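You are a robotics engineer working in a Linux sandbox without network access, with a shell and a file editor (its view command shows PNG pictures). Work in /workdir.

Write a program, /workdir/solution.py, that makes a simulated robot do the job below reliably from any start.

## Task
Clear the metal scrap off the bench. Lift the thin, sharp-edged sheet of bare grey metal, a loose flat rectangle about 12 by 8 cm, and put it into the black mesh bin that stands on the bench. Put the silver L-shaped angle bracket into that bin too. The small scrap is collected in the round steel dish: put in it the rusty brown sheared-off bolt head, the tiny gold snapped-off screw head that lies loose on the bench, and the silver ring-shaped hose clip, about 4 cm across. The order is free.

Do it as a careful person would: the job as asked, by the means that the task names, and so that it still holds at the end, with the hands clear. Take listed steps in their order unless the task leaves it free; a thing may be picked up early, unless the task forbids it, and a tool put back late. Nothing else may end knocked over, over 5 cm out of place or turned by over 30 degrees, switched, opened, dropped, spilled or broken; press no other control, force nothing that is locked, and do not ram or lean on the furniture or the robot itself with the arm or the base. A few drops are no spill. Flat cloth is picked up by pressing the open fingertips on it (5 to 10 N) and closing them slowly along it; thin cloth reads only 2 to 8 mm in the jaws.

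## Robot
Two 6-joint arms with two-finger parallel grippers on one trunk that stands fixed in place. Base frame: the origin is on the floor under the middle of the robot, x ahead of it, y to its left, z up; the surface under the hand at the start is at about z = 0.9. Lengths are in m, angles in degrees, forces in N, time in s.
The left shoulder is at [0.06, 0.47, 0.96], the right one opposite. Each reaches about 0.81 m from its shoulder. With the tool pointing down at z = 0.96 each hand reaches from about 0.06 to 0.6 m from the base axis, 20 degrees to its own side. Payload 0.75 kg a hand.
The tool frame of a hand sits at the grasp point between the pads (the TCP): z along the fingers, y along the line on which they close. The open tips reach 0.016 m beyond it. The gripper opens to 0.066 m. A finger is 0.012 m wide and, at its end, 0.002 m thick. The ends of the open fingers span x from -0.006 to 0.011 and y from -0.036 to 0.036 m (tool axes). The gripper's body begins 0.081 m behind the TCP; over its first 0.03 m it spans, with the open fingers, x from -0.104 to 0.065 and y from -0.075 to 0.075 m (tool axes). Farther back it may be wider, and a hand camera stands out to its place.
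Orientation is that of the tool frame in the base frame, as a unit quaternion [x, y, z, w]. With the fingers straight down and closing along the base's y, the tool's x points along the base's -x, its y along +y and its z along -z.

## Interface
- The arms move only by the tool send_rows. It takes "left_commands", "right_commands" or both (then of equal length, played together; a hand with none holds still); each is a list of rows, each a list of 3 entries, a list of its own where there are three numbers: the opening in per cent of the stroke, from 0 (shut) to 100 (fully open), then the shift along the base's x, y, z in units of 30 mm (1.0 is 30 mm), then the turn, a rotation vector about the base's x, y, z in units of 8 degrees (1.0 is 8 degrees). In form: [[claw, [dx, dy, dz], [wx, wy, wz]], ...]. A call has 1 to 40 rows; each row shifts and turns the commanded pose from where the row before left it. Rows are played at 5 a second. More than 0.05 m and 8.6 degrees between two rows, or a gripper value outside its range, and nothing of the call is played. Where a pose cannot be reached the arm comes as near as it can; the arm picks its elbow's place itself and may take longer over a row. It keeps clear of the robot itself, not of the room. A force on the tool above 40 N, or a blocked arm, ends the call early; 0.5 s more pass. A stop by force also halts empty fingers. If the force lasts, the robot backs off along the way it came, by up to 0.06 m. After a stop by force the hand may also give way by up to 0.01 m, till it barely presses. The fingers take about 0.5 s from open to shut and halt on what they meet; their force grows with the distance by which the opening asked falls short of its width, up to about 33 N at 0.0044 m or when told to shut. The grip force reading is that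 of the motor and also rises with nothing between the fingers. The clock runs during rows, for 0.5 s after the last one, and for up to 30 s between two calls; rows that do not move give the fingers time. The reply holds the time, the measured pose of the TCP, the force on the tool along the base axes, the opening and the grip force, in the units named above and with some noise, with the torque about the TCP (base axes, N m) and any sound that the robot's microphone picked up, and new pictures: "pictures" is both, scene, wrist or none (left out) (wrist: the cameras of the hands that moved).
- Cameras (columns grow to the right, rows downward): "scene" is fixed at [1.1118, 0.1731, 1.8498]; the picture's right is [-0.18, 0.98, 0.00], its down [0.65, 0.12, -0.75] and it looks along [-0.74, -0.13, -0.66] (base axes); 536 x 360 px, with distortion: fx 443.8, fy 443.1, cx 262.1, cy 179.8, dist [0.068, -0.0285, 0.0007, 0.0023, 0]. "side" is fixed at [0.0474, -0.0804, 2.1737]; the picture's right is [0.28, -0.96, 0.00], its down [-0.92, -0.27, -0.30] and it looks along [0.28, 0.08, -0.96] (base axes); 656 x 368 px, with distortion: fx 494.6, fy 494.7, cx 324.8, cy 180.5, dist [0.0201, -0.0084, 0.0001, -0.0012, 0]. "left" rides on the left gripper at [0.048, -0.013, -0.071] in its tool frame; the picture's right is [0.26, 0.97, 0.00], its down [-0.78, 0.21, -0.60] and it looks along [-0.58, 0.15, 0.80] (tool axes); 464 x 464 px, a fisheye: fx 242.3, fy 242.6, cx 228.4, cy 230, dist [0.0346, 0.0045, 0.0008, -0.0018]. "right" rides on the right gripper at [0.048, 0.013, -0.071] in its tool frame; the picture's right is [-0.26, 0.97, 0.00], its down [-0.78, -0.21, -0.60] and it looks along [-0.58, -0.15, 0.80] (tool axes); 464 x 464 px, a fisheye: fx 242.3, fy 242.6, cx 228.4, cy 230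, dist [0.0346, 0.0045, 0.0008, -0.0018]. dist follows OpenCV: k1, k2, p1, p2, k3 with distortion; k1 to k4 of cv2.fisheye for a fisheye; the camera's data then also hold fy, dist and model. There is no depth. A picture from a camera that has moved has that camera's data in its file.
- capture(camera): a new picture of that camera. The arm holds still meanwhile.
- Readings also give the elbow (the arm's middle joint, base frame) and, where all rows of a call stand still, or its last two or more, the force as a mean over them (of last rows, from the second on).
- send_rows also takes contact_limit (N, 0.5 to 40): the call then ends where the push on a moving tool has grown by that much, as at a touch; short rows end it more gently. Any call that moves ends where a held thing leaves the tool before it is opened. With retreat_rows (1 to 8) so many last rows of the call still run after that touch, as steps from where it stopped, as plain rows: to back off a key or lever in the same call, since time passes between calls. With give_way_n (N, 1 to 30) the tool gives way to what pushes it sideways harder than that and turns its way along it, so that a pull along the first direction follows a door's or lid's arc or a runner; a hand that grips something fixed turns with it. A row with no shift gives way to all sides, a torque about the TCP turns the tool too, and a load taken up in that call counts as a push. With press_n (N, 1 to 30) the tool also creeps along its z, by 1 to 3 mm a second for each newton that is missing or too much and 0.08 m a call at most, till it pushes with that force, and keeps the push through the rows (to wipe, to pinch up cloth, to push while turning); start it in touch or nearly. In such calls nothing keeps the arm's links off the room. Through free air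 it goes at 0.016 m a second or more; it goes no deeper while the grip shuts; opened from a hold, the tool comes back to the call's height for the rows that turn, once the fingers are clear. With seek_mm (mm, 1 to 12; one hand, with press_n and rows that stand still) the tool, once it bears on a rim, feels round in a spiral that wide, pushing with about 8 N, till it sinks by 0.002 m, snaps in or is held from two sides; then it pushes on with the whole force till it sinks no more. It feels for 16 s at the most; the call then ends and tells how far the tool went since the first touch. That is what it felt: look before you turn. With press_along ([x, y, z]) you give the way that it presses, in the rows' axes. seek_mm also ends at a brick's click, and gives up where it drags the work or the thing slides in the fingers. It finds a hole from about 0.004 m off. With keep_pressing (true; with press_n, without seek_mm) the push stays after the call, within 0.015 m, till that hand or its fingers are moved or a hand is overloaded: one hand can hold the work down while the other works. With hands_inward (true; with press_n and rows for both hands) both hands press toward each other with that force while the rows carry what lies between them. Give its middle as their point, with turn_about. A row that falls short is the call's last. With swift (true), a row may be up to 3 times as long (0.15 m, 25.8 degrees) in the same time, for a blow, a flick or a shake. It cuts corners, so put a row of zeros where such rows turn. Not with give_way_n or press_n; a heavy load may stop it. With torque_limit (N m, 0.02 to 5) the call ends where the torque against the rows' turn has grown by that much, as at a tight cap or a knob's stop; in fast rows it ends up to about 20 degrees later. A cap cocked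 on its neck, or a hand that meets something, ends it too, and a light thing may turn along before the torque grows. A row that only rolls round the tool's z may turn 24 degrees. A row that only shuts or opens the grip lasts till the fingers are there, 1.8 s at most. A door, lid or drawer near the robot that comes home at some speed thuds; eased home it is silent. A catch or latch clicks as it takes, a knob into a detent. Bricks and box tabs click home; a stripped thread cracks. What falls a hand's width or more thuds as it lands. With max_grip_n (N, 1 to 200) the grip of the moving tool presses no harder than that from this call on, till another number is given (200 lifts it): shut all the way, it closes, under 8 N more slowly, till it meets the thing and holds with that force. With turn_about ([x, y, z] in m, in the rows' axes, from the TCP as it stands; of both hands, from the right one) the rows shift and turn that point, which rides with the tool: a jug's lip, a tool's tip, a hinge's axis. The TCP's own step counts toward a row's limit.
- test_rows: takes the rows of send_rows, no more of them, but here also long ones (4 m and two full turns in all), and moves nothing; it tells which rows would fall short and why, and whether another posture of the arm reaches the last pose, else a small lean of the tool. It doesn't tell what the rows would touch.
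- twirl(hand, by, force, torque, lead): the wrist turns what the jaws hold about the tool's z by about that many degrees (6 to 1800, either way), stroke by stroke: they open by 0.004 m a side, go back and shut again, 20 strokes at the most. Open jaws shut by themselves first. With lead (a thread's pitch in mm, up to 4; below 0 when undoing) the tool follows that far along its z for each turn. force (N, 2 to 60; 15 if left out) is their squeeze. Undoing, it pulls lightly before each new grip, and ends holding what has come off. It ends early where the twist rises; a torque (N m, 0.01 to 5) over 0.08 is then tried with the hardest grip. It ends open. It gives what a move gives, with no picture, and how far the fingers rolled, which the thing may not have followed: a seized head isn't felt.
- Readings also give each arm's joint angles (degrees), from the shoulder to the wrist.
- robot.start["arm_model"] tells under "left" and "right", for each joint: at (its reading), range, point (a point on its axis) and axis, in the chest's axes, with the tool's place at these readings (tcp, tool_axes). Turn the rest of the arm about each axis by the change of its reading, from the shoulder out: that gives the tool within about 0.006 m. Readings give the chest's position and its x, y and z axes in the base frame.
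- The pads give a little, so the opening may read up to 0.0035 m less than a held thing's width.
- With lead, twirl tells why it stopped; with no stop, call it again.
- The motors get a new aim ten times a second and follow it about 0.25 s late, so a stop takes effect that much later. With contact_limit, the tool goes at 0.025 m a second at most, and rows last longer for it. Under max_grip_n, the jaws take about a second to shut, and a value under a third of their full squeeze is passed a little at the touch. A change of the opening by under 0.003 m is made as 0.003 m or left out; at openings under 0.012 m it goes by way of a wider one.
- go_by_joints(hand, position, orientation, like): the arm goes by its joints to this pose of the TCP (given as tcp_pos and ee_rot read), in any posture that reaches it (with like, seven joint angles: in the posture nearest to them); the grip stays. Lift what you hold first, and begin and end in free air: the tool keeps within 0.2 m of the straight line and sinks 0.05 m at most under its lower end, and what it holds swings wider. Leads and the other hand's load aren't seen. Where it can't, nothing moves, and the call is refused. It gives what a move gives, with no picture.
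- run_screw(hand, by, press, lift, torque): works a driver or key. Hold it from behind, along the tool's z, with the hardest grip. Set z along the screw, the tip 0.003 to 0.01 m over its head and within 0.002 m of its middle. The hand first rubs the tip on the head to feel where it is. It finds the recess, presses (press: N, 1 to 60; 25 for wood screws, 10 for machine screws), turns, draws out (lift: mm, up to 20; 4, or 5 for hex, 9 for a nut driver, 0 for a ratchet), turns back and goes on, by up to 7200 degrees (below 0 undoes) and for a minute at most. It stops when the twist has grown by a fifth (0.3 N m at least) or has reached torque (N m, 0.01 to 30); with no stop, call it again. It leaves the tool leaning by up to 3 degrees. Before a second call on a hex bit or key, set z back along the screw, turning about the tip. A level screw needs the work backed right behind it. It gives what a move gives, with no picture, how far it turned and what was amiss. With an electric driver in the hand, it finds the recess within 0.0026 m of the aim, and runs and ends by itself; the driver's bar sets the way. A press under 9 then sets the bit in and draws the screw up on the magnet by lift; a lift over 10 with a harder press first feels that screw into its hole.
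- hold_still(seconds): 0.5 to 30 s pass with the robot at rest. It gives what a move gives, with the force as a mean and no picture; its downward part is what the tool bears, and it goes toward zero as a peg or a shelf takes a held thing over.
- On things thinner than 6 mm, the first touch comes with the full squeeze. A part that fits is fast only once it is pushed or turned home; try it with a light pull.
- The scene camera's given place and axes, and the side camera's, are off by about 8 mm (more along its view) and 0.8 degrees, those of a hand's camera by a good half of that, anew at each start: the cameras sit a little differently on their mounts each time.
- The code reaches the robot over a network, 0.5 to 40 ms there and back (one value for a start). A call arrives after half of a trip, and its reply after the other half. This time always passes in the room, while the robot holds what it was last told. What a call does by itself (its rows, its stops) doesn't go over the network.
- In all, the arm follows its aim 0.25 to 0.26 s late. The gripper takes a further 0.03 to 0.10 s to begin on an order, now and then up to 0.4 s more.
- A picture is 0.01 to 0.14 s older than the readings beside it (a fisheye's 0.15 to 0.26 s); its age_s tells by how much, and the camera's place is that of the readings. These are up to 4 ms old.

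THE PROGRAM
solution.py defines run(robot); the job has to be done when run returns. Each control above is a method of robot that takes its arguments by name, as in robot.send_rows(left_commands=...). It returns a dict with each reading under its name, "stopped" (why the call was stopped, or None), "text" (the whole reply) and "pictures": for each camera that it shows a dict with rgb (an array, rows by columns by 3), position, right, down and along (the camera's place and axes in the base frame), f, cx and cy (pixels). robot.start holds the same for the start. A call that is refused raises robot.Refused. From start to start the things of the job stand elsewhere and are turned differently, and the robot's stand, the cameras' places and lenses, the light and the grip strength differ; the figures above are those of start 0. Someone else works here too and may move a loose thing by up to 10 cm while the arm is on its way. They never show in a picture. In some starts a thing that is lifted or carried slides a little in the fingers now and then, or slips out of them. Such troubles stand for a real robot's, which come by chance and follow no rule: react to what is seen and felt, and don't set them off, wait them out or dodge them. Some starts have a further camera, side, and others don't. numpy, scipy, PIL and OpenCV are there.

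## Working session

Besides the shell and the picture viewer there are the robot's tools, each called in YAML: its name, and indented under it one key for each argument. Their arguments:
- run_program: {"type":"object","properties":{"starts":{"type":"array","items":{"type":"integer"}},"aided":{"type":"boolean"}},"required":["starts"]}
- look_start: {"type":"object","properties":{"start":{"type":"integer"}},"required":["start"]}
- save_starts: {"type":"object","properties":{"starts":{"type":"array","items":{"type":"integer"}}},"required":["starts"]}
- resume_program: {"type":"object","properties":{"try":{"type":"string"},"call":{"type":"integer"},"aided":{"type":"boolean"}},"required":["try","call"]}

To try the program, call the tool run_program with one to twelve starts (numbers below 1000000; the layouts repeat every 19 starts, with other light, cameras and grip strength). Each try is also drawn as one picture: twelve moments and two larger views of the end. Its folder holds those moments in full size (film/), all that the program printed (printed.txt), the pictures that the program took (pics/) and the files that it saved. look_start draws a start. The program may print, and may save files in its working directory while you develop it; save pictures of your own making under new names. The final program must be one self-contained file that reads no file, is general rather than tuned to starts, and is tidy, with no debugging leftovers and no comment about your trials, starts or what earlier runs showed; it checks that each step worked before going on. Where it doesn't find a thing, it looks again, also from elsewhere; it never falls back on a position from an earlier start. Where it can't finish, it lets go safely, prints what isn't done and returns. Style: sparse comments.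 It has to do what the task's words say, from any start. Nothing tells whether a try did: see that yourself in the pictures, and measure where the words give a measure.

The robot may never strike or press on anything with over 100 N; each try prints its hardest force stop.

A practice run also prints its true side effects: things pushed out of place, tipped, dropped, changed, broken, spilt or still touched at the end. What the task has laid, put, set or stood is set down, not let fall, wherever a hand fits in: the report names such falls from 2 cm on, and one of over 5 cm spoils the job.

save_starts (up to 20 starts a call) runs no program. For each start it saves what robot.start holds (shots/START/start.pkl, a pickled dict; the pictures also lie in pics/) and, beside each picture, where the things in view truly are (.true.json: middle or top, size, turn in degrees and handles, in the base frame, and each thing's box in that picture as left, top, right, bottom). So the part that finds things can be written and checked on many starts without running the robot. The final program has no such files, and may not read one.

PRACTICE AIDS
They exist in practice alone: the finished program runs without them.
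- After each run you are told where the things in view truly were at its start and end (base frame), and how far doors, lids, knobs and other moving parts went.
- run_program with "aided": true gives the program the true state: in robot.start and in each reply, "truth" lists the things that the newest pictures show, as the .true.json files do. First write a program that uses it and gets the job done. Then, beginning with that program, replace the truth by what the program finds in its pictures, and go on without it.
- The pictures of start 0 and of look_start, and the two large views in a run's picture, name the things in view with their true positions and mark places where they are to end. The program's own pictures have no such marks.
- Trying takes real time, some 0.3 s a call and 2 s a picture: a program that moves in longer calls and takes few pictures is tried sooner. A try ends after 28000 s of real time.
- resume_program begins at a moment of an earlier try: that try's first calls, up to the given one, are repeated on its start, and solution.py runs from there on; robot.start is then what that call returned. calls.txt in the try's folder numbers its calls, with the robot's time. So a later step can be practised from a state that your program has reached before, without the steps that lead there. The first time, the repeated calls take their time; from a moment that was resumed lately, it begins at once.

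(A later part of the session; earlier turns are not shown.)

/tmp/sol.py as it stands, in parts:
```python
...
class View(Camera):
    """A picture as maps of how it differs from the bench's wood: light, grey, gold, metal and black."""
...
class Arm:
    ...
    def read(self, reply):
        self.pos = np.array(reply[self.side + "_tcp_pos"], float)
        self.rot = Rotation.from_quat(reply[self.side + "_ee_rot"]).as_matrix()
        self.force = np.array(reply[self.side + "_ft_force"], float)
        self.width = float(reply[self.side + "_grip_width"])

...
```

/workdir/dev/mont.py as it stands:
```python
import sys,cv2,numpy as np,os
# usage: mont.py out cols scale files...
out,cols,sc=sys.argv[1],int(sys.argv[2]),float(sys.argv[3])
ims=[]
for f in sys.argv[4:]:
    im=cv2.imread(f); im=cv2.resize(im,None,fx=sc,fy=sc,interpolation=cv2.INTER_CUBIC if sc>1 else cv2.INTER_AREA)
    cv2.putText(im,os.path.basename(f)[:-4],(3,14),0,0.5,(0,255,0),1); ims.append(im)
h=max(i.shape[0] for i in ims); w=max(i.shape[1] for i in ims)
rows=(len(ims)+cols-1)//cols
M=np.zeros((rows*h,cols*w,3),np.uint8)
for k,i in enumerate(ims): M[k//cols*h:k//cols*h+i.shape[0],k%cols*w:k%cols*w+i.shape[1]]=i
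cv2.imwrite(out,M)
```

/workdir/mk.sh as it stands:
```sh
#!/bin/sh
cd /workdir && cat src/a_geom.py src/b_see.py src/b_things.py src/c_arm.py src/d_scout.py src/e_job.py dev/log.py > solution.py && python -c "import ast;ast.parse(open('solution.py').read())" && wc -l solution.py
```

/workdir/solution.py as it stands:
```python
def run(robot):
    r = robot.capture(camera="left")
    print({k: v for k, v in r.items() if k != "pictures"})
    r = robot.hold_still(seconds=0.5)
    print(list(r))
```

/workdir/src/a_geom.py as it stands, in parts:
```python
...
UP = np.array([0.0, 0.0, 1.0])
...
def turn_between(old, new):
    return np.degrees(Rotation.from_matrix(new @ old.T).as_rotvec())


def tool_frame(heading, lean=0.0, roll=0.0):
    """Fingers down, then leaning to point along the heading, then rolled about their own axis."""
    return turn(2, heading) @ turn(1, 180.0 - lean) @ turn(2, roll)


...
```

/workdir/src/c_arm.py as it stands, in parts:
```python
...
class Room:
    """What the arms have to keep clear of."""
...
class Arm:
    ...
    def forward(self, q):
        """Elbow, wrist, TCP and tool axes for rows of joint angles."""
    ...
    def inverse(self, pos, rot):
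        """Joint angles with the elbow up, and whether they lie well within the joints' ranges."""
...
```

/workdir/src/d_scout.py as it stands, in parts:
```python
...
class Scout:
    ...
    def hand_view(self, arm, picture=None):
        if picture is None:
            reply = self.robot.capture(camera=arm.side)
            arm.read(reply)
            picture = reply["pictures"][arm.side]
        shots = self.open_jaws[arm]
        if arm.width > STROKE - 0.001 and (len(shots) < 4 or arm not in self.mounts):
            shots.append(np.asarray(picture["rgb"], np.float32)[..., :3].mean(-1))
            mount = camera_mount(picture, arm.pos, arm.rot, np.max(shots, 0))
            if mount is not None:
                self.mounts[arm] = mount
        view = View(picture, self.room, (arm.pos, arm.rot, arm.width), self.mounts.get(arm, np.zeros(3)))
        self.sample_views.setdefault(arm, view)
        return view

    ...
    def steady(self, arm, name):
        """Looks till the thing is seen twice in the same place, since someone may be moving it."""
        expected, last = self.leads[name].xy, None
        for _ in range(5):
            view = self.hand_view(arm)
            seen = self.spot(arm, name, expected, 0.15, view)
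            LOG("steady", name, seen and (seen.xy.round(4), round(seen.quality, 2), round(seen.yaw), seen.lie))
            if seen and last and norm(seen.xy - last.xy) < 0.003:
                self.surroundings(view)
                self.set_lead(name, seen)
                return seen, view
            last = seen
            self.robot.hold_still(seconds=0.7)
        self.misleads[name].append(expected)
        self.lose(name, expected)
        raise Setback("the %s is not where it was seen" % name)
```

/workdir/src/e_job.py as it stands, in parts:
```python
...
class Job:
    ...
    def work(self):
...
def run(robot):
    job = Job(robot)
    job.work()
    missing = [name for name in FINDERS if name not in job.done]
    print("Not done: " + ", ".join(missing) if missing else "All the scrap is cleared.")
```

run_program:
  starts: [0]
  aided: true

```text
start 0: the program ran to its end; ended at 1 s after 2 calls; force stops 0; side effects: none; picture: runs/012_start0/film.png
truly, at the start (base frame, m): box cover plate middle [0.38, -0.42, 0.901], turned -90.0 degrees; waste paper basket middle [0.517, -0.136, 1.045], turned 179.0 degrees; angle bracket middle [0.465, -0.41, 0.925], turned -13.0 degrees; sheared bolt head middle [0.343, 0.09, 0.905], turned -147.0 degrees; steel parts dish middle [0.484, 0.115, 0.921], turned 11.0 degrees; snapped screw head middle [0.26, -0.064, 0.904], turned 51.0 degrees; hose clip middle [0.283, 0.036, 0.906], turned 137.0 degrees
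truly, at the end (base frame, m): box cover plate middle [0.38, -0.42, 0.901], turned -90.0 degrees; waste paper basket middle [0.517, -0.136, 1.045], turned 179.0 degrees; angle bracket middle [0.465, -0.41, 0.925], turned -13.0 degrees; sheared bolt head middle [0.343, 0.09, 0.905], turned -147.0 degrees; steel parts dish middle [0.484, 0.115, 0.921], turned 11.0 degrees; snapped screw head middle [0.26, -0.064, 0.904], turned 51.0 degrees; hose clip middle [0.283, 0.036, 0.906], turned 137.0 degrees
{'stopped': None, 'text': 'taken', 'taken': '', 'truth': [{'name': 'box cover plate', 'centre': [0.38, -0.42, 0.901], 'size': [0.12, 0.08, 0.003], 'yaw': -90.0, 'tilt': 0, 'foot_top_z': [0.9, 0.903]}, {'name': 'waste paper basket', 'centre': [0.517, -0.136, 1.045], 'size': [0.26, 0.26, 0.29], 'yaw': 179.0, 'tilt': 0, 'foot_top_z': [0.9, 1.19]}, {'name': 'angle bracket', 'centre': [0.465, -0.41, 0.925], 'size': [0.05, 0.035, 0.05], 'yaw': -13.0, 'tilt': 0, 'foot_top_z': [0.9, 0.95]}, {'name': 'sheared bolt head', 'centre': [0.343, 0.09, 0.905], 'size': [0.015, 0.013, 0.009], 'yaw': -147.0, 'tilt': 0, 'foot_top_z': [0.9, 0.909]}, {'name': 'steel parts dish', 'centre': [0.484, 0.115, 0.921], 'size': [0.15, 0.146, 0.042], 'yaw': 11.0, 'tilt': 0, 'foot_top_z': [0.9, 0.942]}, {'name': 'snapped screw head', 'centre': [0.26, -0.064, 0.904], 'size': [0.01, 0.01, 0.008], 'yaw': 51.0, 'tilt': 0, 'foot_top_z': [0.9, 0.908]}, {'name': 'hose clip', 'centre': [0.283, 0.036, 0.906], 'size': [0.042, 0.049, 0.012], 'yaw': 137.0, 'tilt': 0, 'foot_top_z': [0.9, 0.912]}]}
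['stopped', 'text', 'time_s', 'left_tcp_pos', 'left_ee_rot', 'left_ft_force', 'left_mean force', 'left_wrist_torque', 'left_grip_width', 'left_grasp_force', 'left_joint angles', 'left_elbow', 'right_tcp_pos', 'right_ee_rot', 'right_ft_force', 'right_mean force', 'right_wrist_torque', 'right_grip_width', 'right_grasp_force', 'right_joint angles', 'right_elbow', 'chest position', 'chest axes', 'truth', 'pictures']
```

```bash
cd /workdir && python - <<'E'
s=open('src/d_scout.py').read()
s=s.replace('''            reply = self.robot.capture(camera=arm.side)
            arm.read(reply)
            picture = reply["pictures"][arm.side]
''','''            arm.read(self.robot.hold_still(seconds=0.5))
            picture = self.robot.capture(camera=arm.side)["pictures"][arm.side]
''').replace("            self.robot.hold_still(seconds=0.7)\n","")
open('src/d_scout.py','w').write(s)
s=open('src/e_job.py').read()
s=s.replace('''    job = Job(robot)
    job.work()
''','''    job = Job(robot)
    with np.errstate(invalid="ignore"):
        job.work()
''')
open('src/e_job.py','w').write(s)
E
./mk.sh
```

```text
1490 solution.py
```

run_program:
  starts: [0]

```text
start 0: the program ran to its end; ended at 563 s after 498 calls; force stops 0; side effects: none; picture: runs/013_start0/film.png
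truly, at the start (base frame, m): box cover plate middle [0.38, -0.42, 0.901], turned -90.0 degrees; waste paper basket middle [0.517, -0.136, 1.045], turned 179.0 degrees; angle bracket middle [0.465, -0.41, 0.925], turned -13.0 degrees; sheared bolt head middle [0.343, 0.09, 0.905], turned -147.0 degrees; steel parts dish middle [0.484, 0.115, 0.921], turned 11.0 degrees; snapped screw head middle [0.26, -0.064, 0.904], turned 51.0 degrees; hose clip middle [0.283, 0.036, 0.906], turned 137.0 degrees
truly, at the end (base frame, m): box cover plate middle [0.256, -0.348, 0.901], turned -91.0 degrees; waste paper basket middle [0.517, -0.136, 1.045], turned 179.0 degrees; angle bracket middle [0.589, -0.126, 0.929], turned 139.0 degrees; sheared bolt head middle [0.343, 0.09, 0.905], turned -147.0 degrees; steel parts dish middle [0.484, 0.115, 0.921], turned 12.0 degrees; snapped screw head middle [0.46, 0.091, 0.918], turned 37.0 degrees; hose clip middle [0.503, 0.114, 0.92], turned -108.0 degrees
truly, parts that move: clear bit cover turns from 0 (shut) to 200 (open) degrees: 200 at the start, 200 to 200 on the way, 200 at the end; gauge spindle turns from 0 (shut) to 122 (open) degrees: 0 at the start, 0 to 0 on the way, 0 at the end; red peak hand turns from 0 (shut) to 124 (open) degrees: 0 at the start, 0 to 0 on the way, 0 at the end; purple case lid turns from 0 (shut) to 191 (open) degrees: 190.6 at the start, 190.6 to 190.6 on the way, 190.6 at the end
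the bolt has moved from under the hand; looking again
the bolt has moved from under the hand; looking again
the bolt has moved from under the hand; looking again
the bolt has moved from under the hand; looking again
the bolt has moved from under the hand; looking again
the bolt has moved from under the hand; looking again
the jaws missed the sheet; looking again
no free path for the right arm; looking again
no free path for the right arm; looking again
no free path for the right arm; looking again
no free path for the right arm; looking again
no free path for the right arm; looking again
    arm.park()
    ~~~~~~~~^^
  File "solution.py", line 809, in park
    self.travel(*self.home)
    ~~~~~~~~~~~^^^^^^^^^^^^
  File "solution.py", line 764, in travel
    self.follow(self.plan(self.inverse(np.asarray(pos, float), rot)[0]), 0.022 if len(self.load) else 0.03)
                ~~~~~~~~~^^^^^^^^^^^^^^^^^^^^^^^^^^^^^^^^^^^^^^^^^^^^^^
  File "solution.py", line 730, in plan
    raise Setback("no free path for the %s arm" % self.side)
<run_path>.Setback: no free path for the right arm
```

```bash
cd /workdir && cut -c1-170 runs/013_start0/log.txt | awk '/^feel/{n++; if(n>32 && n<75) next} {print}' | head -230 | grep -v "^  "
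```

```text
search left [0.42 0.2  1.07] {'sheet': (([ 0.378, -0.425]), (1.0)), 'clip': (([0.262, 0.031]), 0.51), 'bolt': (([0.332, 0.089]), (0.79)), 'bracket': (([ 0.461, -0.418]), 
search right [ 0.49 -0.5   1.07] {'sheet': (([ 0.378, -0.425]), (1.0)), 'clip': (([0.262, 0.031]), 0.51), 'bolt': (([0.332, 0.089]), (0.79)), 'bracket': (([ 0.467, -0.411
search left [0.42 0.5  1.07] {'sheet': (([ 0.378, -0.425]), (1.0)), 'clip': (([0.262, 0.031]), 0.51), 'bolt': (([0.332, 0.089]), (0.79)), 'bracket': (([ 0.467, -0.411]), 
search right [ 0.27 -0.3   1.07] {'sheet': (([ 0.376, -0.425]), (1.0)), 'clip': (([0.262, 0.031]), 0.51), 'bolt': (([0.332, 0.089]), (0.79)), 'bracket': (([ 0.467, -0.411
search left [0.49 0.1  1.07] {'sheet': (([ 0.376, -0.425]), (1.0)), 'clip': (([0.262, 0.031]), 0.51), 'bolt': (([0.332, 0.089]), (0.79)), 'bracket': (([ 0.467, -0.411]), 
search right [ 0.49 -0.5   1.07] {'sheet': (([ 0.376, -0.425]), (1.0)), 'clip': (([0.262, 0.031]), 0.51), 'bolt': (([0.332, 0.089]), (0.79)), 'bracket': (([ 0.467, -0.411
search left [0.34 0.1  1.07] {'sheet': (([ 0.376, -0.425]), (1.0)), 'clip': (([0.271, 0.031]), 0.84), 'bolt': (([0.338, 0.084]), (0.8)), 'screw': (([ 0.243, -0.067]), (0.
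hover clip left 1.2 [0.272 0.031 0.916] 0.0 30.0 0
steady clip (([0.2754, 0.0287]), 0.72, 45, None)
steady clip (([0.2754, 0.0286]), 0.73, 45, None)
hover clip left 0.9 [0.275 0.028 0.916] 0.0 -142.0 0
steady clip (([0.2746, 0.029 ]), 0.77, 45, None)
steady clip (([0.2748, 0.0292]), 0.76, 45, None)
aim clip [0.2724 0.0297 0.962 ] (([0.2763, 0.0305]), 0.72, 45)
aim clip [0.2755 0.0296 0.9394] (([0.2771, 0.031 ]), 0.78, 45)
feel 23.4 [   1.4 -939.4    4.8] [0.8 0.8 0. ]
feel 18.0 [   1.7 -934.     5.6] [1.1 0.4 0. ]
feel 14.7 [   1.4 -930.7    6.4] [0.9 0.2 0. ]
feel 11.2 [   0.9 -927.2    7.1] [0.1 0.4 0. ]
feel 9.3 [   2.  -925.3    6.6] [-0.7  0.   0. ]
feel 6.0 [   1.7 -922.     6.7] [-0.6 -0.4  0. ]
feel 2.8 [   1.5 -918.8    6.1] [-0.3 -1.   0. ]
feel 0.1 [   1.8 -916.1    8.9] [-0.6 -0.4  0. ]
feel 0.0 [   4.7 -916.    12.6] [-0.8 -0.2  0. ]
feel -0.2 [   7.5 -915.8   17.5] [-1.   0.1  0. ]
aim clip [0.277  0.0306 0.9159] (([0.2783, 0.0319]), 0.79, 50)
miss [ 0.8 -0.2 -0. ]
grip clip 0.0405
dish [0.501 0.113 0.979] (([0.487, 0.113]), 0.96)
feel 18.8 [  -3.2 -949.8    6. ] [1.6 0.9 0. ]
feel 17.4 [  -1.6 -948.4    4.6] [ 0.2 -0.6  0. ]
feel 15.1 [  -0.9 -946.1    6.9] [-0.8  0.1  0. ]
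feel 9.8 [  -3.2 -940.8    5.8] [ 0.1 -0.3  0. ]
feel 7.8 [  -2.2 -938.8    6.9] [-0.5 -0.5  0. ]
feel 4.8 [  -2.2 -935.8    7.2] [-0.3 -0.6  0. ]
feel 3.8 [  -0.2 -934.8    8.8] [-0.7 -0.1  0. ]
feel 1.7 [   0.7 -932.7   11.6] [-1.  -0.2  0. ]
feel 1.5 [   3.5 -932.5   16. ] [-1.2  0.   0. ]
feel 1.5 [   6.5 -932.5   16.5] [-1.2 -0.1  0. ]
in dish clip (([ 0.022, -0.003]), 0.59)
hover bolt left 0.2 [0.338 0.083 0.916] 0.0 -98.0 0
steady bolt (([0.3405, 0.0874]), (0.78), 0, None)
steady bolt (([0.3405, 0.0874]), (0.77), 0, None)
aim bolt [0.3388 0.0847 0.952 ] (([0.3407, 0.0881]), (0.76), 0)
aim bolt [0.3408 0.0886 0.9338] (([0.3409, 0.0897]), (0.7), 0)
feel 17.8 [  -4.2 -933.8    4.4] [-0.   0.1  0. ]
feel 15.8 [  -3.2 -931.8    4.3] [-0.2 -0.3  0. ]
feel 12.4 [  -3.6 -928.4    4.1] [ 0.1 -0.8  0. ]
feel 11.4 [  -1.6 -927.4    5.3] [-0.3 -0.4  0. ]
feel 10.5 [   0.5 -926.5    5.2] [-0.6 -0.1  0. ]
feel 8.5 [   1.5 -924.5    5.8] [-0.8 -0.   0. ]
feel 5.0 [   1.  -921.     5.8] [-0.1 -0.7  0. ]
feel 2.3 [   1.3 -918.3    6. ] [-0.  -0.9  0. ]
feel 0.2 [   2.2 -916.2    9.8] [ 0.1 -0.6  0. ]
feel 0.1 [   5.1 -916.1   15.5] [-0.1 -0.6  0. ]
feel 0.1 [   8.1 -916.1   19.5] [-0.2 -0.5  0. ]
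aim bolt [0.3408 0.0892 0.9162] None
PRINT the bolt has moved from under the hand; looking again
hover bolt left 0.2 [0.342 0.089 0.916] 0.0 -15.0 0
steady bolt (([0.3401, 0.0866]), (0.8), 0, None)
steady bolt (([0.3401, 0.0866]), (0.8), 0, None)
hover bolt left 0.2 [0.34  0.086 0.916] 0.0 -98.0 0
steady bolt (([0.3399, 0.0871]), (0.76), 0, None)
steady bolt (([0.3399, 0.087 ]), (0.75), 0, None)
aim bolt [0.3388 0.0876 0.9548] (([0.3404, 0.0882]), (0.74), 0)
aim bolt [0.3403 0.0866 0.9383] (([0.3408, 0.0895]), (0.75), 0)
feel 22.3 [   0.3 -938.3    4.9] [0.4 1.9 0. ]
aim bolt [0.3412 0.089  0.9161] None
PRINT the bolt has moved from under the hand; looking again
hover bolt left 0.2 [0.342 0.089 0.916] 0.0 -15.0 0
steady bolt (([0.3398, 0.0868]), (0.81), 0, None)
steady bolt (([0.3397, 0.0866]), (0.8), 0, None)
hover bolt left 0.2 [0.34  0.086 0.916] 0.0 -98.0 0
steady bolt (([0.3401, 0.087 ]), (0.76), 0, None)
steady bolt (([0.3401, 0.087 ]), (0.75), 0, None)
aim bolt [0.339  0.0861 0.9572] (([0.3409, 0.0884]), (0.78), 0)
aim bolt [0.3391 0.0869 0.9392] (([0.3409, 0.0897]), (0.71), 0)
aim bolt [0.3413 0.089  0.9162] None
PRINT the bolt has moved from under the hand; looking again
hover bolt left 0.2 [0.342 0.089 0.916] 0.0 -15.0 0
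steady bolt (([0.3397, 0.0867]), (0.81), 0, None)
steady bolt (([0.3396, 0.0867]), (0.83), 0, None)
hover bolt left 0.2 [0.339 0.086 0.916] 0.0 -98.0 0
steady bolt (([0.3396, 0.0868]), (0.77), 0, None)
steady bolt (([0.3397, 0.0871]), (0.76), 0, None)
aim bolt [0.3394 0.0868 0.9584] (([0.3406, 0.0886]), (0.77), 0)
aim bolt [0.3391 0.0873 0.9398] (([0.3405, 0.0891]), (0.71), 0)
aim bolt [0.3409 0.0888 0.9161] None
PRINT the bolt has moved from under the hand; looking again
hover bolt left 0.2 [0.341 0.089 0.916] 0.0 -15.0 0
steady bolt (([0.34  , 0.0866]), (0.76), 0, None)
steady bolt (([0.3401, 0.0868]), (0.77), 0, None)
hover bolt left 0.2 [0.34  0.086 0.916] 0.0 -98.0 0
steady bolt (([0.3397, 0.0871]), (0.75), 0, None)
steady bolt (([0.3398, 0.0871]), (0.76), 0, None)
aim bolt [0.339  0.0883 0.9548] (([0.3406, 0.0883]), (0.76), 0)
aim bolt [0.3396 0.0879 0.9392] (([0.3406, 0.0892]), (0.76), 0)
aim bolt [0.3408 0.0882 0.9161] None
PRINT the bolt has moved from under the hand; looking again
hover bolt left 0.2 [0.342 0.089 0.916] 0.0 -15.0 0
steady bolt (([0.3395, 0.0866]), (0.81), 0, None)
steady bolt (([0.3394, 0.0865]), (0.83), 0, None)
hover bolt left 0.2 [0.339 0.086 0.916] 0.0 -98.0 0
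steady bolt (([0.3399, 0.0868]), (0.77), 0, None)
steady bolt (([0.3397, 0.087 ]), (0.74), 0, None)
aim bolt [0.3387 0.0882 0.9561] (([0.3403, 0.0885]), (0.74), 0)
aim bolt [0.3395 0.0873 0.9395] (([0.3407, 0.0893]), (0.75), 0)
feel 12.8 [   2.6 -928.8    5.9] [-0.2 -0.3  0. ]
feel 8.2 [   1.  -924.2    5.5] [-0.4  0.1  0. ]
feel 5.9 [   1.7 -921.9    6.9] [-0.3 -0.2  0. ]
feel 2.7 [   1.5 -918.7    6.4] [-0.4 -0.4  0. ]
feel 0.1 [   1.9 -916.1    9.6] [-0.7  0.   0. ]
feel 0.1 [   4.9 -916.1   15.8] [-0.9  0.   0. ]
feel 0.1 [   7.9 -916.1   18.9] [-1.  0.  0.]
aim bolt [0.3413 0.0884 0.9162] None
PRINT the bolt has moved from under the hand; looking again
hover screw left 3.4 [ 0.243 -0.068  0.917] 10.0 -67.0 0
steady screw (([ 0.2573, -0.0684]), 1.0, 0, None)
steady screw (([ 0.2571, -0.0683]), 1.0, 0, None)
hover screw left 2.1 [ 0.257 -0.068  0.917] 20.0 -15.0 0
steady screw (([ 0.2566, -0.0643]), 1.0, 0, None)
steady screw (([ 0.2566, -0.0643]), (1.0), 0, None)
aim screw [ 0.2561 -0.0616  0.961 ] (([ 0.2562, -0.0636]), (0.82), 0)
aim screw [ 0.2563 -0.0628  0.9379] (([ 0.2561, -0.0634]), (0.83), 0)
feel 20.5 [  -1.5 -937.9    6.5] [ 0.  -0.7  0. ]
feel 17.2 [  -0.6 -934.6    6.7] [-0.3  0.2  0. ]
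feel 14.3 [  -0.5 -931.7    7.3] [-0.3  0.3  0. ]
feel 12.8 [   1.  -930.2    6.4] [-0.3  0.4  0. ]
feel 7.3 [  -1.5 -924.7    5.8] [ 0.  -0.4  0. ]
feel 4.9 [  -0.9 -922.3    4.4] [ 0.  -0.3  0. ]
feel 3.3 [   0.5 -920.7    6.9] [-0.1  0.8  0. ]
feel 0.6 [   0.8 -918.     6. ] [-0.3  0.8  0. ]
feel -1.6 [   1.6 -915.8   13.3] [0.  0.4 0. ]
feel -1.5 [   4.7 -915.9   16. ] [0.1 0.7 0. ]
feel -1.5 [   7.7 -915.9   17.9] [0.1 0.8 0. ]
aim screw [ 0.2561 -0.0639  0.9159] (([ 0.2572, -0.0637]), 1.0, 0)
miss [-1.2  0.3  0.5]
grip screw 0.0084
dish [0.461 0.093 0.985] (([0.482, 0.111]), 0.87)
dish [0.459 0.093 0.979] (([0.483, 0.111]), 0.86)
feel 23.2 [   1.2 -954.2    6.1] [-0.2  0.6  0. ]
feel 18.1 [  -0.9 -949.1    5.5] [0.2 0.6 0. ]
feel 15.2 [  -0.8 -946.2    6.4] [0.5 0.3 0. ]
feel 12.1 [  -0.9 -943.1    6.6] [0.8 0.1 0. ]
feel 9.3 [  -0.7 -940.3    5.8] [1. 0. 0.]
feel 5.8 [  -1.2 -936.8    6.3] [ 1.1 -0.5  0. ]
feel 4.6 [   0.6 -935.6    4.6] [0.6 0.1 0. ]
feel 2.6 [   1.6 -933.6    7.5] [0.7 0.3 0. ]
feel 2.7 [   4.7 -933.7    9.4] [-0.2  0.8  0. ]
feel 1.5 [   6.5 -932.5   14.3] [-0.9  1.1  0. ]
in dish screw (([-0.023, -0.023]), 1.0)
hover bracket right 1.6 [ 0.443 -0.407  0.932] 0.0 -105.0 0
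steady bracket (([ 0.4623, -0.4132]), (0.78), -14, 'flat')
steady bracket (([ 0.4644, -0.4112]), (0.8), -15, 'flat')
aim bracket [ 0.4411 -0.4063  0.9792] (([ 0.4623, -0.4128]), (0.69), -16)
grip bracket 0.0015
bin [ 0.497 -0.157  1.279] [ 0.527 -0.136  1.202] 50.0 [ 0.51  -0.147] None
release [ 0.001  0.002 -0.008] [0.037 0.245 0.252]
pinch at right -0.345
steady sheet (([ 0.38  , -0.4206]), (1.0), 88, None)
steady sheet (([ 0.3801, -0.4206]), (1.0), 88, None)
sheet right [ 0.3801 -0.4206] 0.2569 0.03 0.2456
steady sheet (([ 0.38  , -0.4209]), (1.0), 88, None)
steady sheet (([ 0.38  , -0.4209]), (1.0), 88, None)
feel 26.1 [   4.1 -945.1    7.8] [ 1.6 -0.1  0. ]
feel 18.2 [   3.2 -937.2    7.1] [ 0.2 -0.1  0. ]
feel 14.7 [   2.8 -933.7    6.9] [-0.7  0.   0. ]
feel 12.2 [   3.3 -931.2    7. ] [0.2 0.3 0. ]
feel 9.0 [   3.1 -928.     7.9] [-0.   0.5  0. ]
feel 6.5 [   3.6 -925.5    7.6] [0.1 0.4 0. ]
feel 3.3 [   3.4 -922.3    6.9] [-0.   0.2  0. ]
feel 0.2 [   3.3 -919.2    9.2] [-0.3  0.3  0. ]
feel 0.0 [   6.1 -919.    19.7] [-0.5  0.4  0. ]
feel 0.0 [   9.1 -919.    22.8] [-0.6  0.5  0. ]
drag [-82.5  75.6] [ 5.3  0.  24.4] -10.3
drag [-53.3  46.4] [16.3 -3.6 21.7] -10.7
drag [-16.2  10.8] [17.2 -1.3 23.5] -10.8
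drag [-5.7  1.8] [17.8 -1.7 21.6] -10.9
drag [-1.2 -0.3] [18.6 -0.7 25.5] -10.7
steady sheet (([ 0.2907, -0.3464]), (0.99), 88, None)
steady sheet (([ 0.2903, -0.346 ]), (0.99), 88, None)
sheet right [ 0.2903 -0.346 ] 0.2489 0.73 0.2456
steady sheet (([ 0.2907, -0.3466]), (0.99), 88, None)
steady sheet (([ 0.291 , -0.3465]), (0.99), 88, None)
feel 26.5 [   4.5 -945.5    7.1] [ 1.7 -0.2  0. ]
feel 19.5 [   4.7 -938.5    7.7] [ 1.  -0.4  0. ]
feel 15.1 [   4.1 -934.1    6.6] [ 0.3 -0.9  0. ]
feel 11.9 [   3.9 -930.9    8.2] [-0.6 -0.   0. ]
feel 9.7 [   4.7 -928.7    8.1] [0.4 0.6 0. ]
feel 6.9 [   4.9 -925.9    7.4] [-0.6  0.3  0. ]
feel 3.9 [   4.9 -922.9    8.5] [-0.7  0.2  0. ]
feel 0.2 [   4.2 -919.2    7.1] [-0.   0.3  0. ]
feel 0.0 [   7.  -919.    16.2] [-0.2  0.4  0. ]
feel -0.1 [   9.9 -918.9   27.5] [-0.3  0.4  0. ]
drag [-26.5   0. ] [ 0.8 -1.9 32. ] -11.2
drag [-16.2  -0.8] [16.5  3.  22.4] -11.5
drag [-5.  -1.5] [18.7  4.7 24.1] -11.6
drag [-1.6 -1. ] [19.3  2.9 20. ] -11.6
drag [ 0.9 -0.7] [18.6  5.4 20.9] -11.8
steady sheet (([ 0.257 , -0.3488]), (0.94), 88, None)
steady sheet (([ 0.257 , -0.3488]), (0.94), 88, None)
sheet right [ 0.257  -0.3488] 0.2492 0.57 0.2456
feel 72.4 [ 30.9 163.2   0.3] [  0.    9.6 -20.5]
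feel 72.4 [ 42.9 163.2   0.3] [  0.    9.7 -20.5]
feel 72.4 [ 54.9 163.2   0.1] [  0.    9.8 -20.4]
feel 72.4 [ 66.9 163.2  -1.2] [  0.    9.8 -20.4]
feel 72.2 [ 78.7 163.4   0. ] [  0.   10.  -19.9]
feel 72.2 [ 90.7 163.4  -0.4] [  0.   10.1 -19.9]
feel 72.2 [102.7 163.4  -0.4] [  0.   10.1 -19.9]
feel 72.2 [114.7 163.4  -0.3] [  0.   10.2 -19.8]
feel 72.2 [126.7 163.4   0.7] [  0.   10.2 -19.8]
feel 72.2 [138.7 163.4  -0.1] [  0.   10.2 -19.7]
feel 72.1 [150.6 163.5   0.5] [  0.   10.3 -19.7]
feel 72.1 [162.6 163.5  -0.3] [  0.   10.3 -19.7]
feel 72.1 [174.6 163.5   0. ] [  0.   10.3 -19.7]
feel 72.1 [186.6 163.5  -0.6] [  0.   10.4 -19.6]
feel 72.1 [198.6 163.5  -0.3] [  0.   10.4 -19.6]
feel 72.1 [210.6 163.5  -0.3] [  0.   10.4 -19.6]
feel 72.1 [222.6 163.5   0.6] [  0.   10.4 -19.6]
feel 72.1 [234.6 163.5  -0.7] [  0.   10.4 -19.5]
feel 72.1 [246.6 163.5   0.1] [  0.   10.5 -19.5]
feel 72.1 [258.6 163.5  -0.6] [  0.   10.5 -19.5]
feel 72.1 [270.6 163.5  -1. ] [  0.   10.5 -19.5]
feel 72.1 [282.6 163.5   0.9] [  0.   10.5 -19.5]
feel 72.1 [294.6 163.5   0.3] [  0.   10.5 -19.4]
feel 72.1 [306.6 163.5  -1. ] [  0.   10.5 -19.4]
feel 72.1 [318.6 163.5  -0.9] [  0.   10.5 -19.4]
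feel 72.2 [330.7 163.4  -1.5] [  0.   10.5 -19.5]
feel 72.2 [342.7 163.4   0.8] [  0.   10.5 -19.5]
feel 72.2 [354.7 163.4  -0.6] [  0.   10.5 -19.5]
```

View /workdir/runs/013_start0/film.png

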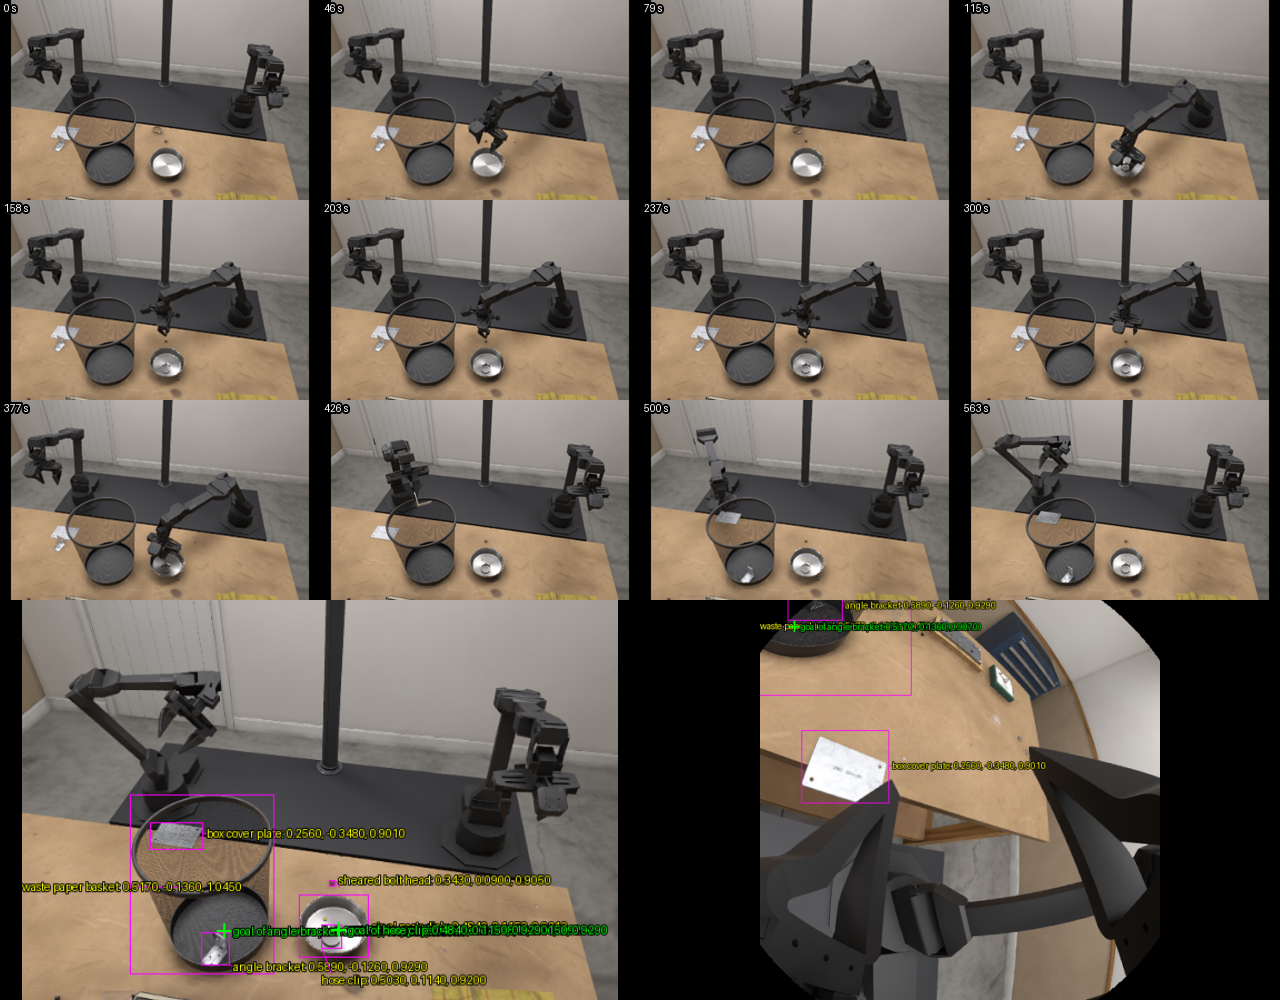

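```bash
cd /workdir && ls runs/013_start0/pics/*.png | xargs -n1 basename | tr '\n' ' '; cat > dev/log.py <<'E'


_LOG = []
_N = [0]
def LOG(*a):
    _LOG.append("%d " % _N[0] + " ".join(str(x) for x in a).replace("np.float64", "").replace("array", "").replace("(", "").replace(")", ""))
class _Robot:
    def __init__(self, r): self._r = r; self.start = r.start; self.Refused = r.Refused
    def __getattr__(self, k):
        f = getattr(self._r, k)
        def g(**kw):
            _N[0] += 1
            r = f(**kw)
            if "heard" in r.get("text", ""): LOG("heard", r["text"].split("heard")[1][:30].split("\n")[0])
            return r
        return g
_run = run
def run(robot):
    np.set_printoptions(suppress=True, linewidth=200)
    import builtins, traceback, pickle
    views = {}
    init = View.__init__
    def keep(self, picture, room, hand=None, mount=np.zeros(3), balls=()):
        init(self, picture, room, hand, mount, balls)
        views[_N[0]] = dict(pic={k: v for k, v in picture.items() if k not in ("rgb", "truth")}, room=dict(room.__dict__), hand=hand, mount=mount, balls=balls)
    View.__init__ = keep
    def pr(*a):
        LOG("PRINT", *a); builtins.print(*a)
    globals()["print"] = pr
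    try:
        _run(_Robot(robot))
    except Exception:
        LOG(traceback.format_exc()); builtins.print(traceback.format_exc()[-300:])
    open("log.txt", "w").write("\n".join(_LOG) + "\n")
    pickle.dump(views, open("views.pkl", "wb"))
E
```

```text
000_left.png 000_right.png 000_scene.png 000_side.png 004_left.png 009_right.png 014_left.png 019_right.png 025_left.png 030_right.png 036_left.png 040_left.png 042_left.png 043_scene.png 047_left.png 049_left.png 050_scene.png 054_left.png 058_left.png 071_left.png 079_left.png 098_left.png 102_left.png 104_left.png 105_scene.png 109_left.png 112_left.png 127_left.png 135_left.png 137_left.png 138_scene.png 141_left.png 143_left.png 144_scene.png 148_left.png 151_left.png 164_left.png 172_left.png 174_left.png 175_scene.png 178_left.png 180_left.png 181_scene.png 185_left.png 188_left.png 201_left.png 209_left.png 211_left.png 212_scene.png 215_left.png 217_left.png 218_scene.png 222_left.png 225_left.png 238_left.png 246_left.png 248_left.png 249_scene.png 252_left.png 254_left.png 255_scene.png 259_left.png 262_left.png 275_left.png 282_left.png 284_left.png 285_scene.png 288_left.png 290_left.png 291_scene.png 295_left.png 298_left.png 311_left.png 318_left.png 320_left.png 321_scene.png 324_left.png 326_left.png 327_scene.png 331_left.png 334_left.png 347_left.png 354_left.png 357_left.png 375_left.png 379_right.png 382_right.png 383_scene.png 387_right.png 394_scene.png 398_right.png 399_scene.png 407_right.png 410_right.png 412_right.png 415_right.png 417_right.png 442_right.png 444_right.png 447_right.png 449_right.png 473_right.png 475_right.png 483_right.png 526_right.png 
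```

```bash
cd /workdir/runs/013_start0/pics && python ../../../dev/mont.py ../../../pics/a.png 5 0.8 071_left.png 098_left.png 127_left.png 347_left.png 375_left.png 398_right.png 407_right.png 412_right.png 475_right.png 483_right.png
```

```text
(no output)
```

View /workdir/pics/a.png

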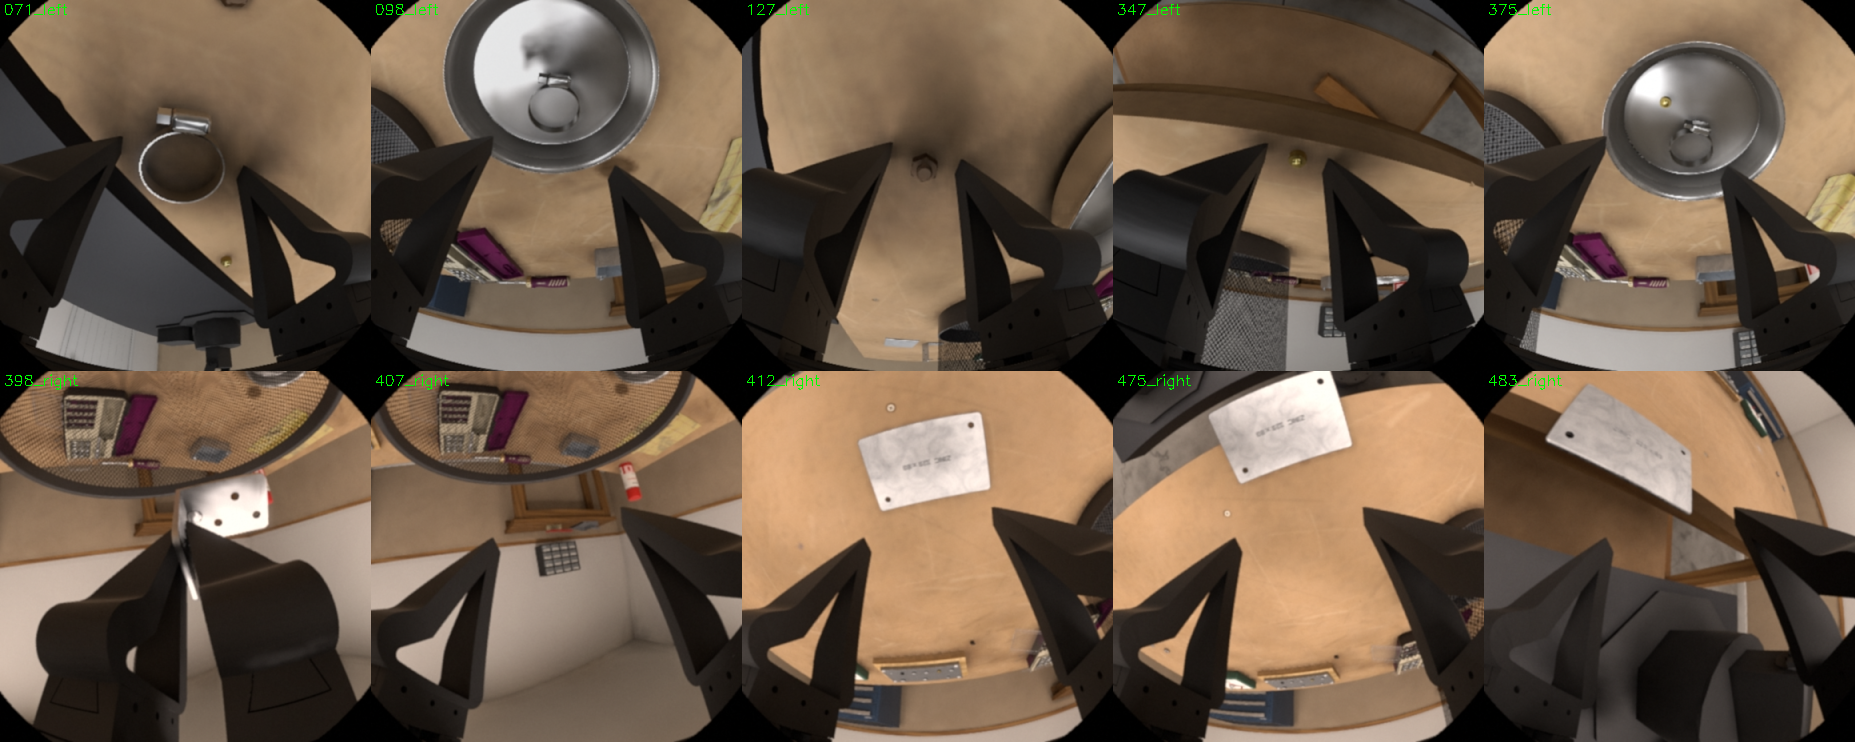

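```bash
cd /workdir && cat src/a_geom.py src/c_arm.py > solution.py && cat >> solution.py <<'E'

def run(robot):
    np.set_printoptions(suppress=True, linewidth=200)
    room = Room(); room.edge = 0.25
    out = []
    for side, sg in (("right", 1), ("left", -1)):
        a = Arm(robot, side, room)
        for roll in (-90, 90):
            for x in (0.165, 0.24):
              for y in (-0.36, -0.33, -0.30, -0.27, -0.24, -0.2, -0.1, 0.0, 0.05, 0.1):
                pos, rot = np.array([x, y * sg, 0.916]), tool_frame(0, 78, roll * sg)
                goal, ok = a.inverse(pos, rot)
                up = a.inverse(pos + 0.1 * UP, rot)[0]
                q0 = a.inverse(a.pos, a.rot)[0]
                qs = np.vstack([np.linspace(q0, up, 25)[1:], np.linspace(up, goal, 6)[1:]])
                _, _, P, R = a.forward(qs)
                p, r, rows = a.pos, a.rot, []
                for pp, rr in zip(P, R):
                    rows.append([100, ((pp - p) / 0.03).tolist(), (turn_between(r, rr) / 8).tolist()]); p, r = pp, rr
                try: t = robot.test_rows(**{side + "_commands": rows})["text"]
                except robot.Refused as e: t = str(e)
                out.append("%s %d %.3f %.2f %s %s %s" % (side, roll, x, y * sg, ok, goal.round(), t.replace("\n", " ")[:200]))
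    open("log.txt", "w").write("\n".join(out))
E
```

```text
(no output)
```

run_program:
  starts: [0]
  aided: true

```text
start 0: the program ran to its end; ended at 2 s after 80 calls; force stops 0; side effects: none; picture: runs/014_start0/film.png
truly, at the start (base frame, m): box cover plate middle [0.38, -0.42, 0.901], turned -90.0 degrees; waste paper basket middle [0.517, -0.136, 1.045], turned 179.0 degrees; angle bracket middle [0.465, -0.41, 0.925], turned -13.0 degrees; sheared bolt head middle [0.343, 0.09, 0.905], turned -147.0 degrees; steel parts dish middle [0.484, 0.115, 0.921], turned 11.0 degrees; snapped screw head middle [0.26, -0.064, 0.904], turned 51.0 degrees; hose clip middle [0.283, 0.036, 0.906], turned 137.0 degrees
truly, at the end (base frame, m): box cover plate middle [0.38, -0.42, 0.901], turned -90.0 degrees; waste paper basket middle [0.517, -0.136, 1.045], turned 179.0 degrees; angle bracket middle [0.465, -0.41, 0.925], turned -13.0 degrees; sheared bolt head middle [0.343, 0.09, 0.905], turned -147.0 degrees; steel parts dish middle [0.484, 0.115, 0.921], turned 11.0 degrees; snapped screw head middle [0.26, -0.064, 0.904], turned 51.0 degrees; hose clip middle [0.283, 0.036, 0.906], turned 137.0 degrees
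```

```bash
cd /workdir && head -40 runs/014_start0/log.txt | cut -c1-190; tail -40 runs/014_start0/log.txt | cut -c1-30,70-100 | paste - - - -
```

```text
right -90 0.165 -0.36 True [129.   6. 164. -49.  85.  82.] right hand would fall short: row 21, 22, 23, 24, 25, 26 (row 21: the arm would meet the robot's body; short by 0.003 m and 6.0 degr
right -90 0.165 -0.33 True [123.   7. 159. -55.  85.  79.] right hand would fall short: row 22, 23, 24, 25, 26 (row 22: the arm would meet the robot's body; short by 0.006 m and 5.0 degrees;
right -90 0.165 -0.30 True [118.  10. 154. -60.  86.  76.] right hand would fall short: row 23, 24, 25, 26 (row 23: the arm would meet the robot's body; short by 0.008 m and 6.0 degrees; no 
right -90 0.165 -0.27 True [114.  12. 149. -63.  86.  73.] right hand would fall short: row 24, 25, 26 (row 24: the arm would meet the robot's body; short by 0.015 m and 7.0 degrees; no clea
right -90 0.165 -0.24 True [111.  15. 143. -66.  87.  69.] right hand would fall short: row 24, 25, 26 (row 24: the arm would meet the robot's body; short by 0.009 m and 3.0 degrees; no clea
right -90 0.165 -0.20 True [109.  18. 135. -68.  87.  65.] every row is in reach
right -90 0.165 -0.10 True [104.  29. 113. -72.  89.  53.] every row is in reach
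right -90 0.165 0.00 True [101.  42.  87. -74.  91.  40.] every row is in reach
right -90 0.165 0.05 True [100.  50.  70. -75.  92.  31.] every row is in reach
right -90 0.165 0.10 True [ 99.  61.  47. -76.  95.  20.] every row is in reach
right -90 0.240 -0.36 False [ 98.   3. 170. -81.  79.  84.] every row is in reach
right -90 0.240 -0.33 True [ 96.   5. 164. -82.  79.  80.] every row is in reach
right -90 0.240 -0.30 True [ 95.   8. 159. -82.  80.  76.] every row is in reach
right -90 0.240 -0.27 True [ 94.  10. 153. -82.  80.  73.] every row is in reach
right -90 0.240 -0.24 True [ 94.  13. 147. -82.  80.  69.] every row is in reach
right -90 0.240 -0.20 True [ 93.  17. 138. -82.  81.  65.] every row is in reach
right -90 0.240 -0.10 True [ 92.  28. 116. -81.  82.  53.] every row is in reach
right -90 0.240 0.00 True [ 92.  40.  89. -80.  84.  39.] every row is in reach
right -90 0.240 0.05 True [ 92.  49.  73. -79.  85.  31.] every row is in reach
right -90 0.240 0.10 True [ 92.  59.  51. -78.  87.  20.] every row is in reach
right 90 0.165 -0.36 True [129.   6. 164. -49.  85. -98.] right hand would fall short: row 21, 22, 23, 24, 25, 26, 27, 28, 29 (row 21: the arm would meet the robot's body; short by 0.003 m a
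right 90 0.165 -0.33 True [ 123.    7.  159.  -55.   85. -101.] right hand would fall short: row 22, 23, 24, 25, 26, 27, 28, 29 (row 22: the arm would meet the robot's body; short by 0.004 m
right 90 0.165 -0.30 True [ 118.   10.  154.  -60.   86. -104.] right hand would fall short: row 23, 24, 25, 26, 27, 28, 29 (row 23: the arm would meet the robot's body; short by 0.006 m and
right 90 0.165 -0.27 True [ 114.   12.  149.  -63.   86. -107.] right hand would fall short: row 24, 25, 26, 27, 28, 29 (row 24: the arm would meet the robot's body; short by 0.014 m and 10.
right 90 0.165 -0.24 True [ 111.   15.  143.  -66.   87. -111.] right hand would fall short: row 24, 25, 26, 27, 28, 29 (row 24: the arm would meet the robot's body; short by 0.006 m and 4.0
right 90 0.165 -0.20 True [ 109.   18.  135.  -68.   87. -115.] every row is in reach
right 90 0.165 -0.10 True [ 104.   29.  113.  -72.   89. -127.] every row is in reach
right 90 0.165 0.00 True [ 101.   42.   87.  -74.   91. -140.] every row is in reach
right 90 0.165 0.05 True [ 100.   50.   70.  -75.   92. -149.] every row is in reach
right 90 0.165 0.10 True [  99.   61.   47.  -76.   95. -160.] every row is in reach
right 90 0.240 -0.36 False [ 98.   3. 170. -81.  79. -96.] right hand would fall short: row 23, 24, 25, 26, 27, 28, 29 (row 23: the arm would meet the robot's body; short by 0.008 m and 10.0
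right 90 0.240 -0.33 True [  96.    5.  164.  -82.   79. -100.] right hand would fall short: row 27, 28, 29 (row 27: the arm would meet the robot's body; short by 0.004 m and 0.0 degrees; no
right 90 0.240 -0.30 True [  95.    8.  159.  -82.   80. -104.] every row is in reach
right 90 0.240 -0.27 True [  94.   10.  153.  -82.   80. -107.] every row is in reach
right 90 0.240 -0.24 True [  94.   13.  147.  -82.   80. -111.] every row is in reach
right 90 0.240 -0.20 True [  93.   17.  138.  -82.   81. -115.] every row is in reach
right 90 0.240 -0.10 True [  92.   28.  116.  -81.   82. -127.] every row is in reach
right 90 0.240 0.00 True [  92.   40.   89.  -80.   84. -141.] every row is in reach
right 90 0.240 0.05 True [  92.   49.   73.  -79.   85. -149.] every row is in reach
right 90 0.240 0.10 True [  92.   59.   51.  -78.   87. -160.] every row is in reach
left -90 0.165 0.36 True [-129and would fall short: row 21, 2	left -90 0.165 0.33 True [-123and would fall short: row 22, 2	left -90 0.165 0.30 True [-118and would fall short: row 23, 2	left -90 0.165 0.27 True [-114and would fall short: row 24, 2
left -90 0.165 0.24 True [-111and would fall short: row 24, 2	left -90 0.165 0.20 True [-109row is in reach	left -90 0.165 0.10 True [-104row is in reach	left -90 0.165 -0.00 True [-10 row is in reach
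left -90 0.165 -0.05 True [-10 row is in reach	left -90 0.165 -0.10 True [-99s in reach	left -90 0.240 0.36 False [-98s in reach	left -90 0.240 0.33 True [-96. in reach
left -90 0.240 0.30 True [-95. in reach	left -90 0.240 0.27 True [-94. in reach	left -90 0.240 0.24 True [-94. in reach	left -90 0.240 0.20 True [-93. in reach
left -90 0.240 0.10 True [-92. in reach	left -90 0.240 -0.00 True [-92s in reach	left -90 0.240 -0.05 True [-92s in reach	left -90 0.240 -0.10 True [-92s in reach
left 90 0.165 0.36 True [-129.nd would fall short: row 21, 22	left 90 0.165 0.33 True [-123.nd would fall short: row 22, 23	left 90 0.165 0.30 True [-118.nd would fall short: row 23, 24	left 90 0.165 0.27 True [-114.nd would fall short: row 24, 25
left 90 0.165 0.24 True [-111.nd would fall short: row 24, 25	left 90 0.165 0.20 True [-109.ow is in reach	left 90 0.165 0.10 True [-104.ow is in reach	left 90 0.165 -0.00 True [-101row is in reach
left 90 0.165 -0.05 True [-100row is in reach	left 90 0.165 -0.10 True [-99. in reach	left 90 0.240 0.36 False [-98.uld fall short: row 23, 24, 25,	left 90 0.240 0.33 True [-96. ld fall short: row 27, 28, 29 (
left 90 0.240 0.30 True [-95. in reach	left 90 0.240 0.27 True [-94. in reach	left 90 0.240 0.24 True [-94. in reach	left 90 0.240 0.20 True [-93. in reach
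left 90 0.240 0.10 True [-92. in reach	left 90 0.240 -0.00 True [-92. in reach	left 90 0.240 -0.05 True [-92. in reach	left 90 0.240 -0.10 True [-92. in reach
```

```bash
cd /workdir && cat src/a_geom.py src/c_arm.py > solution.py && cat >> solution.py <<'E'

def run(robot):
    def go(rows, **k):
        r = robot.send_rows(right_commands=rows, **k)
        t = r["text"].split("\n")
        print(r["right_tcp_pos"], r["stopped"], [k for k in r if not k.startswith(("left", "right", "chest")) and k not in ("text", "stopped", "time_s", "truth", "pictures")], [l[:200] for l in t if not l.startswith(("left_", "right_", "chest", "time", "truth"))])
    z = [0, 0, 0]
    go([[100, [0, 0, 1], z]] * 12)
    go([[100, z, z]] * 2)
    go([[100, [0, 0, -1], z]] * 2)
    go([[100, [0, 0, -1], z]] * 2)
    go([[100, [0, 0, -1], z]] * 12)
    go([[100, z, z]] * 2)
    go([[100, [0, 0, 1], z]] * 2)
E
```

```text
(no output)
```

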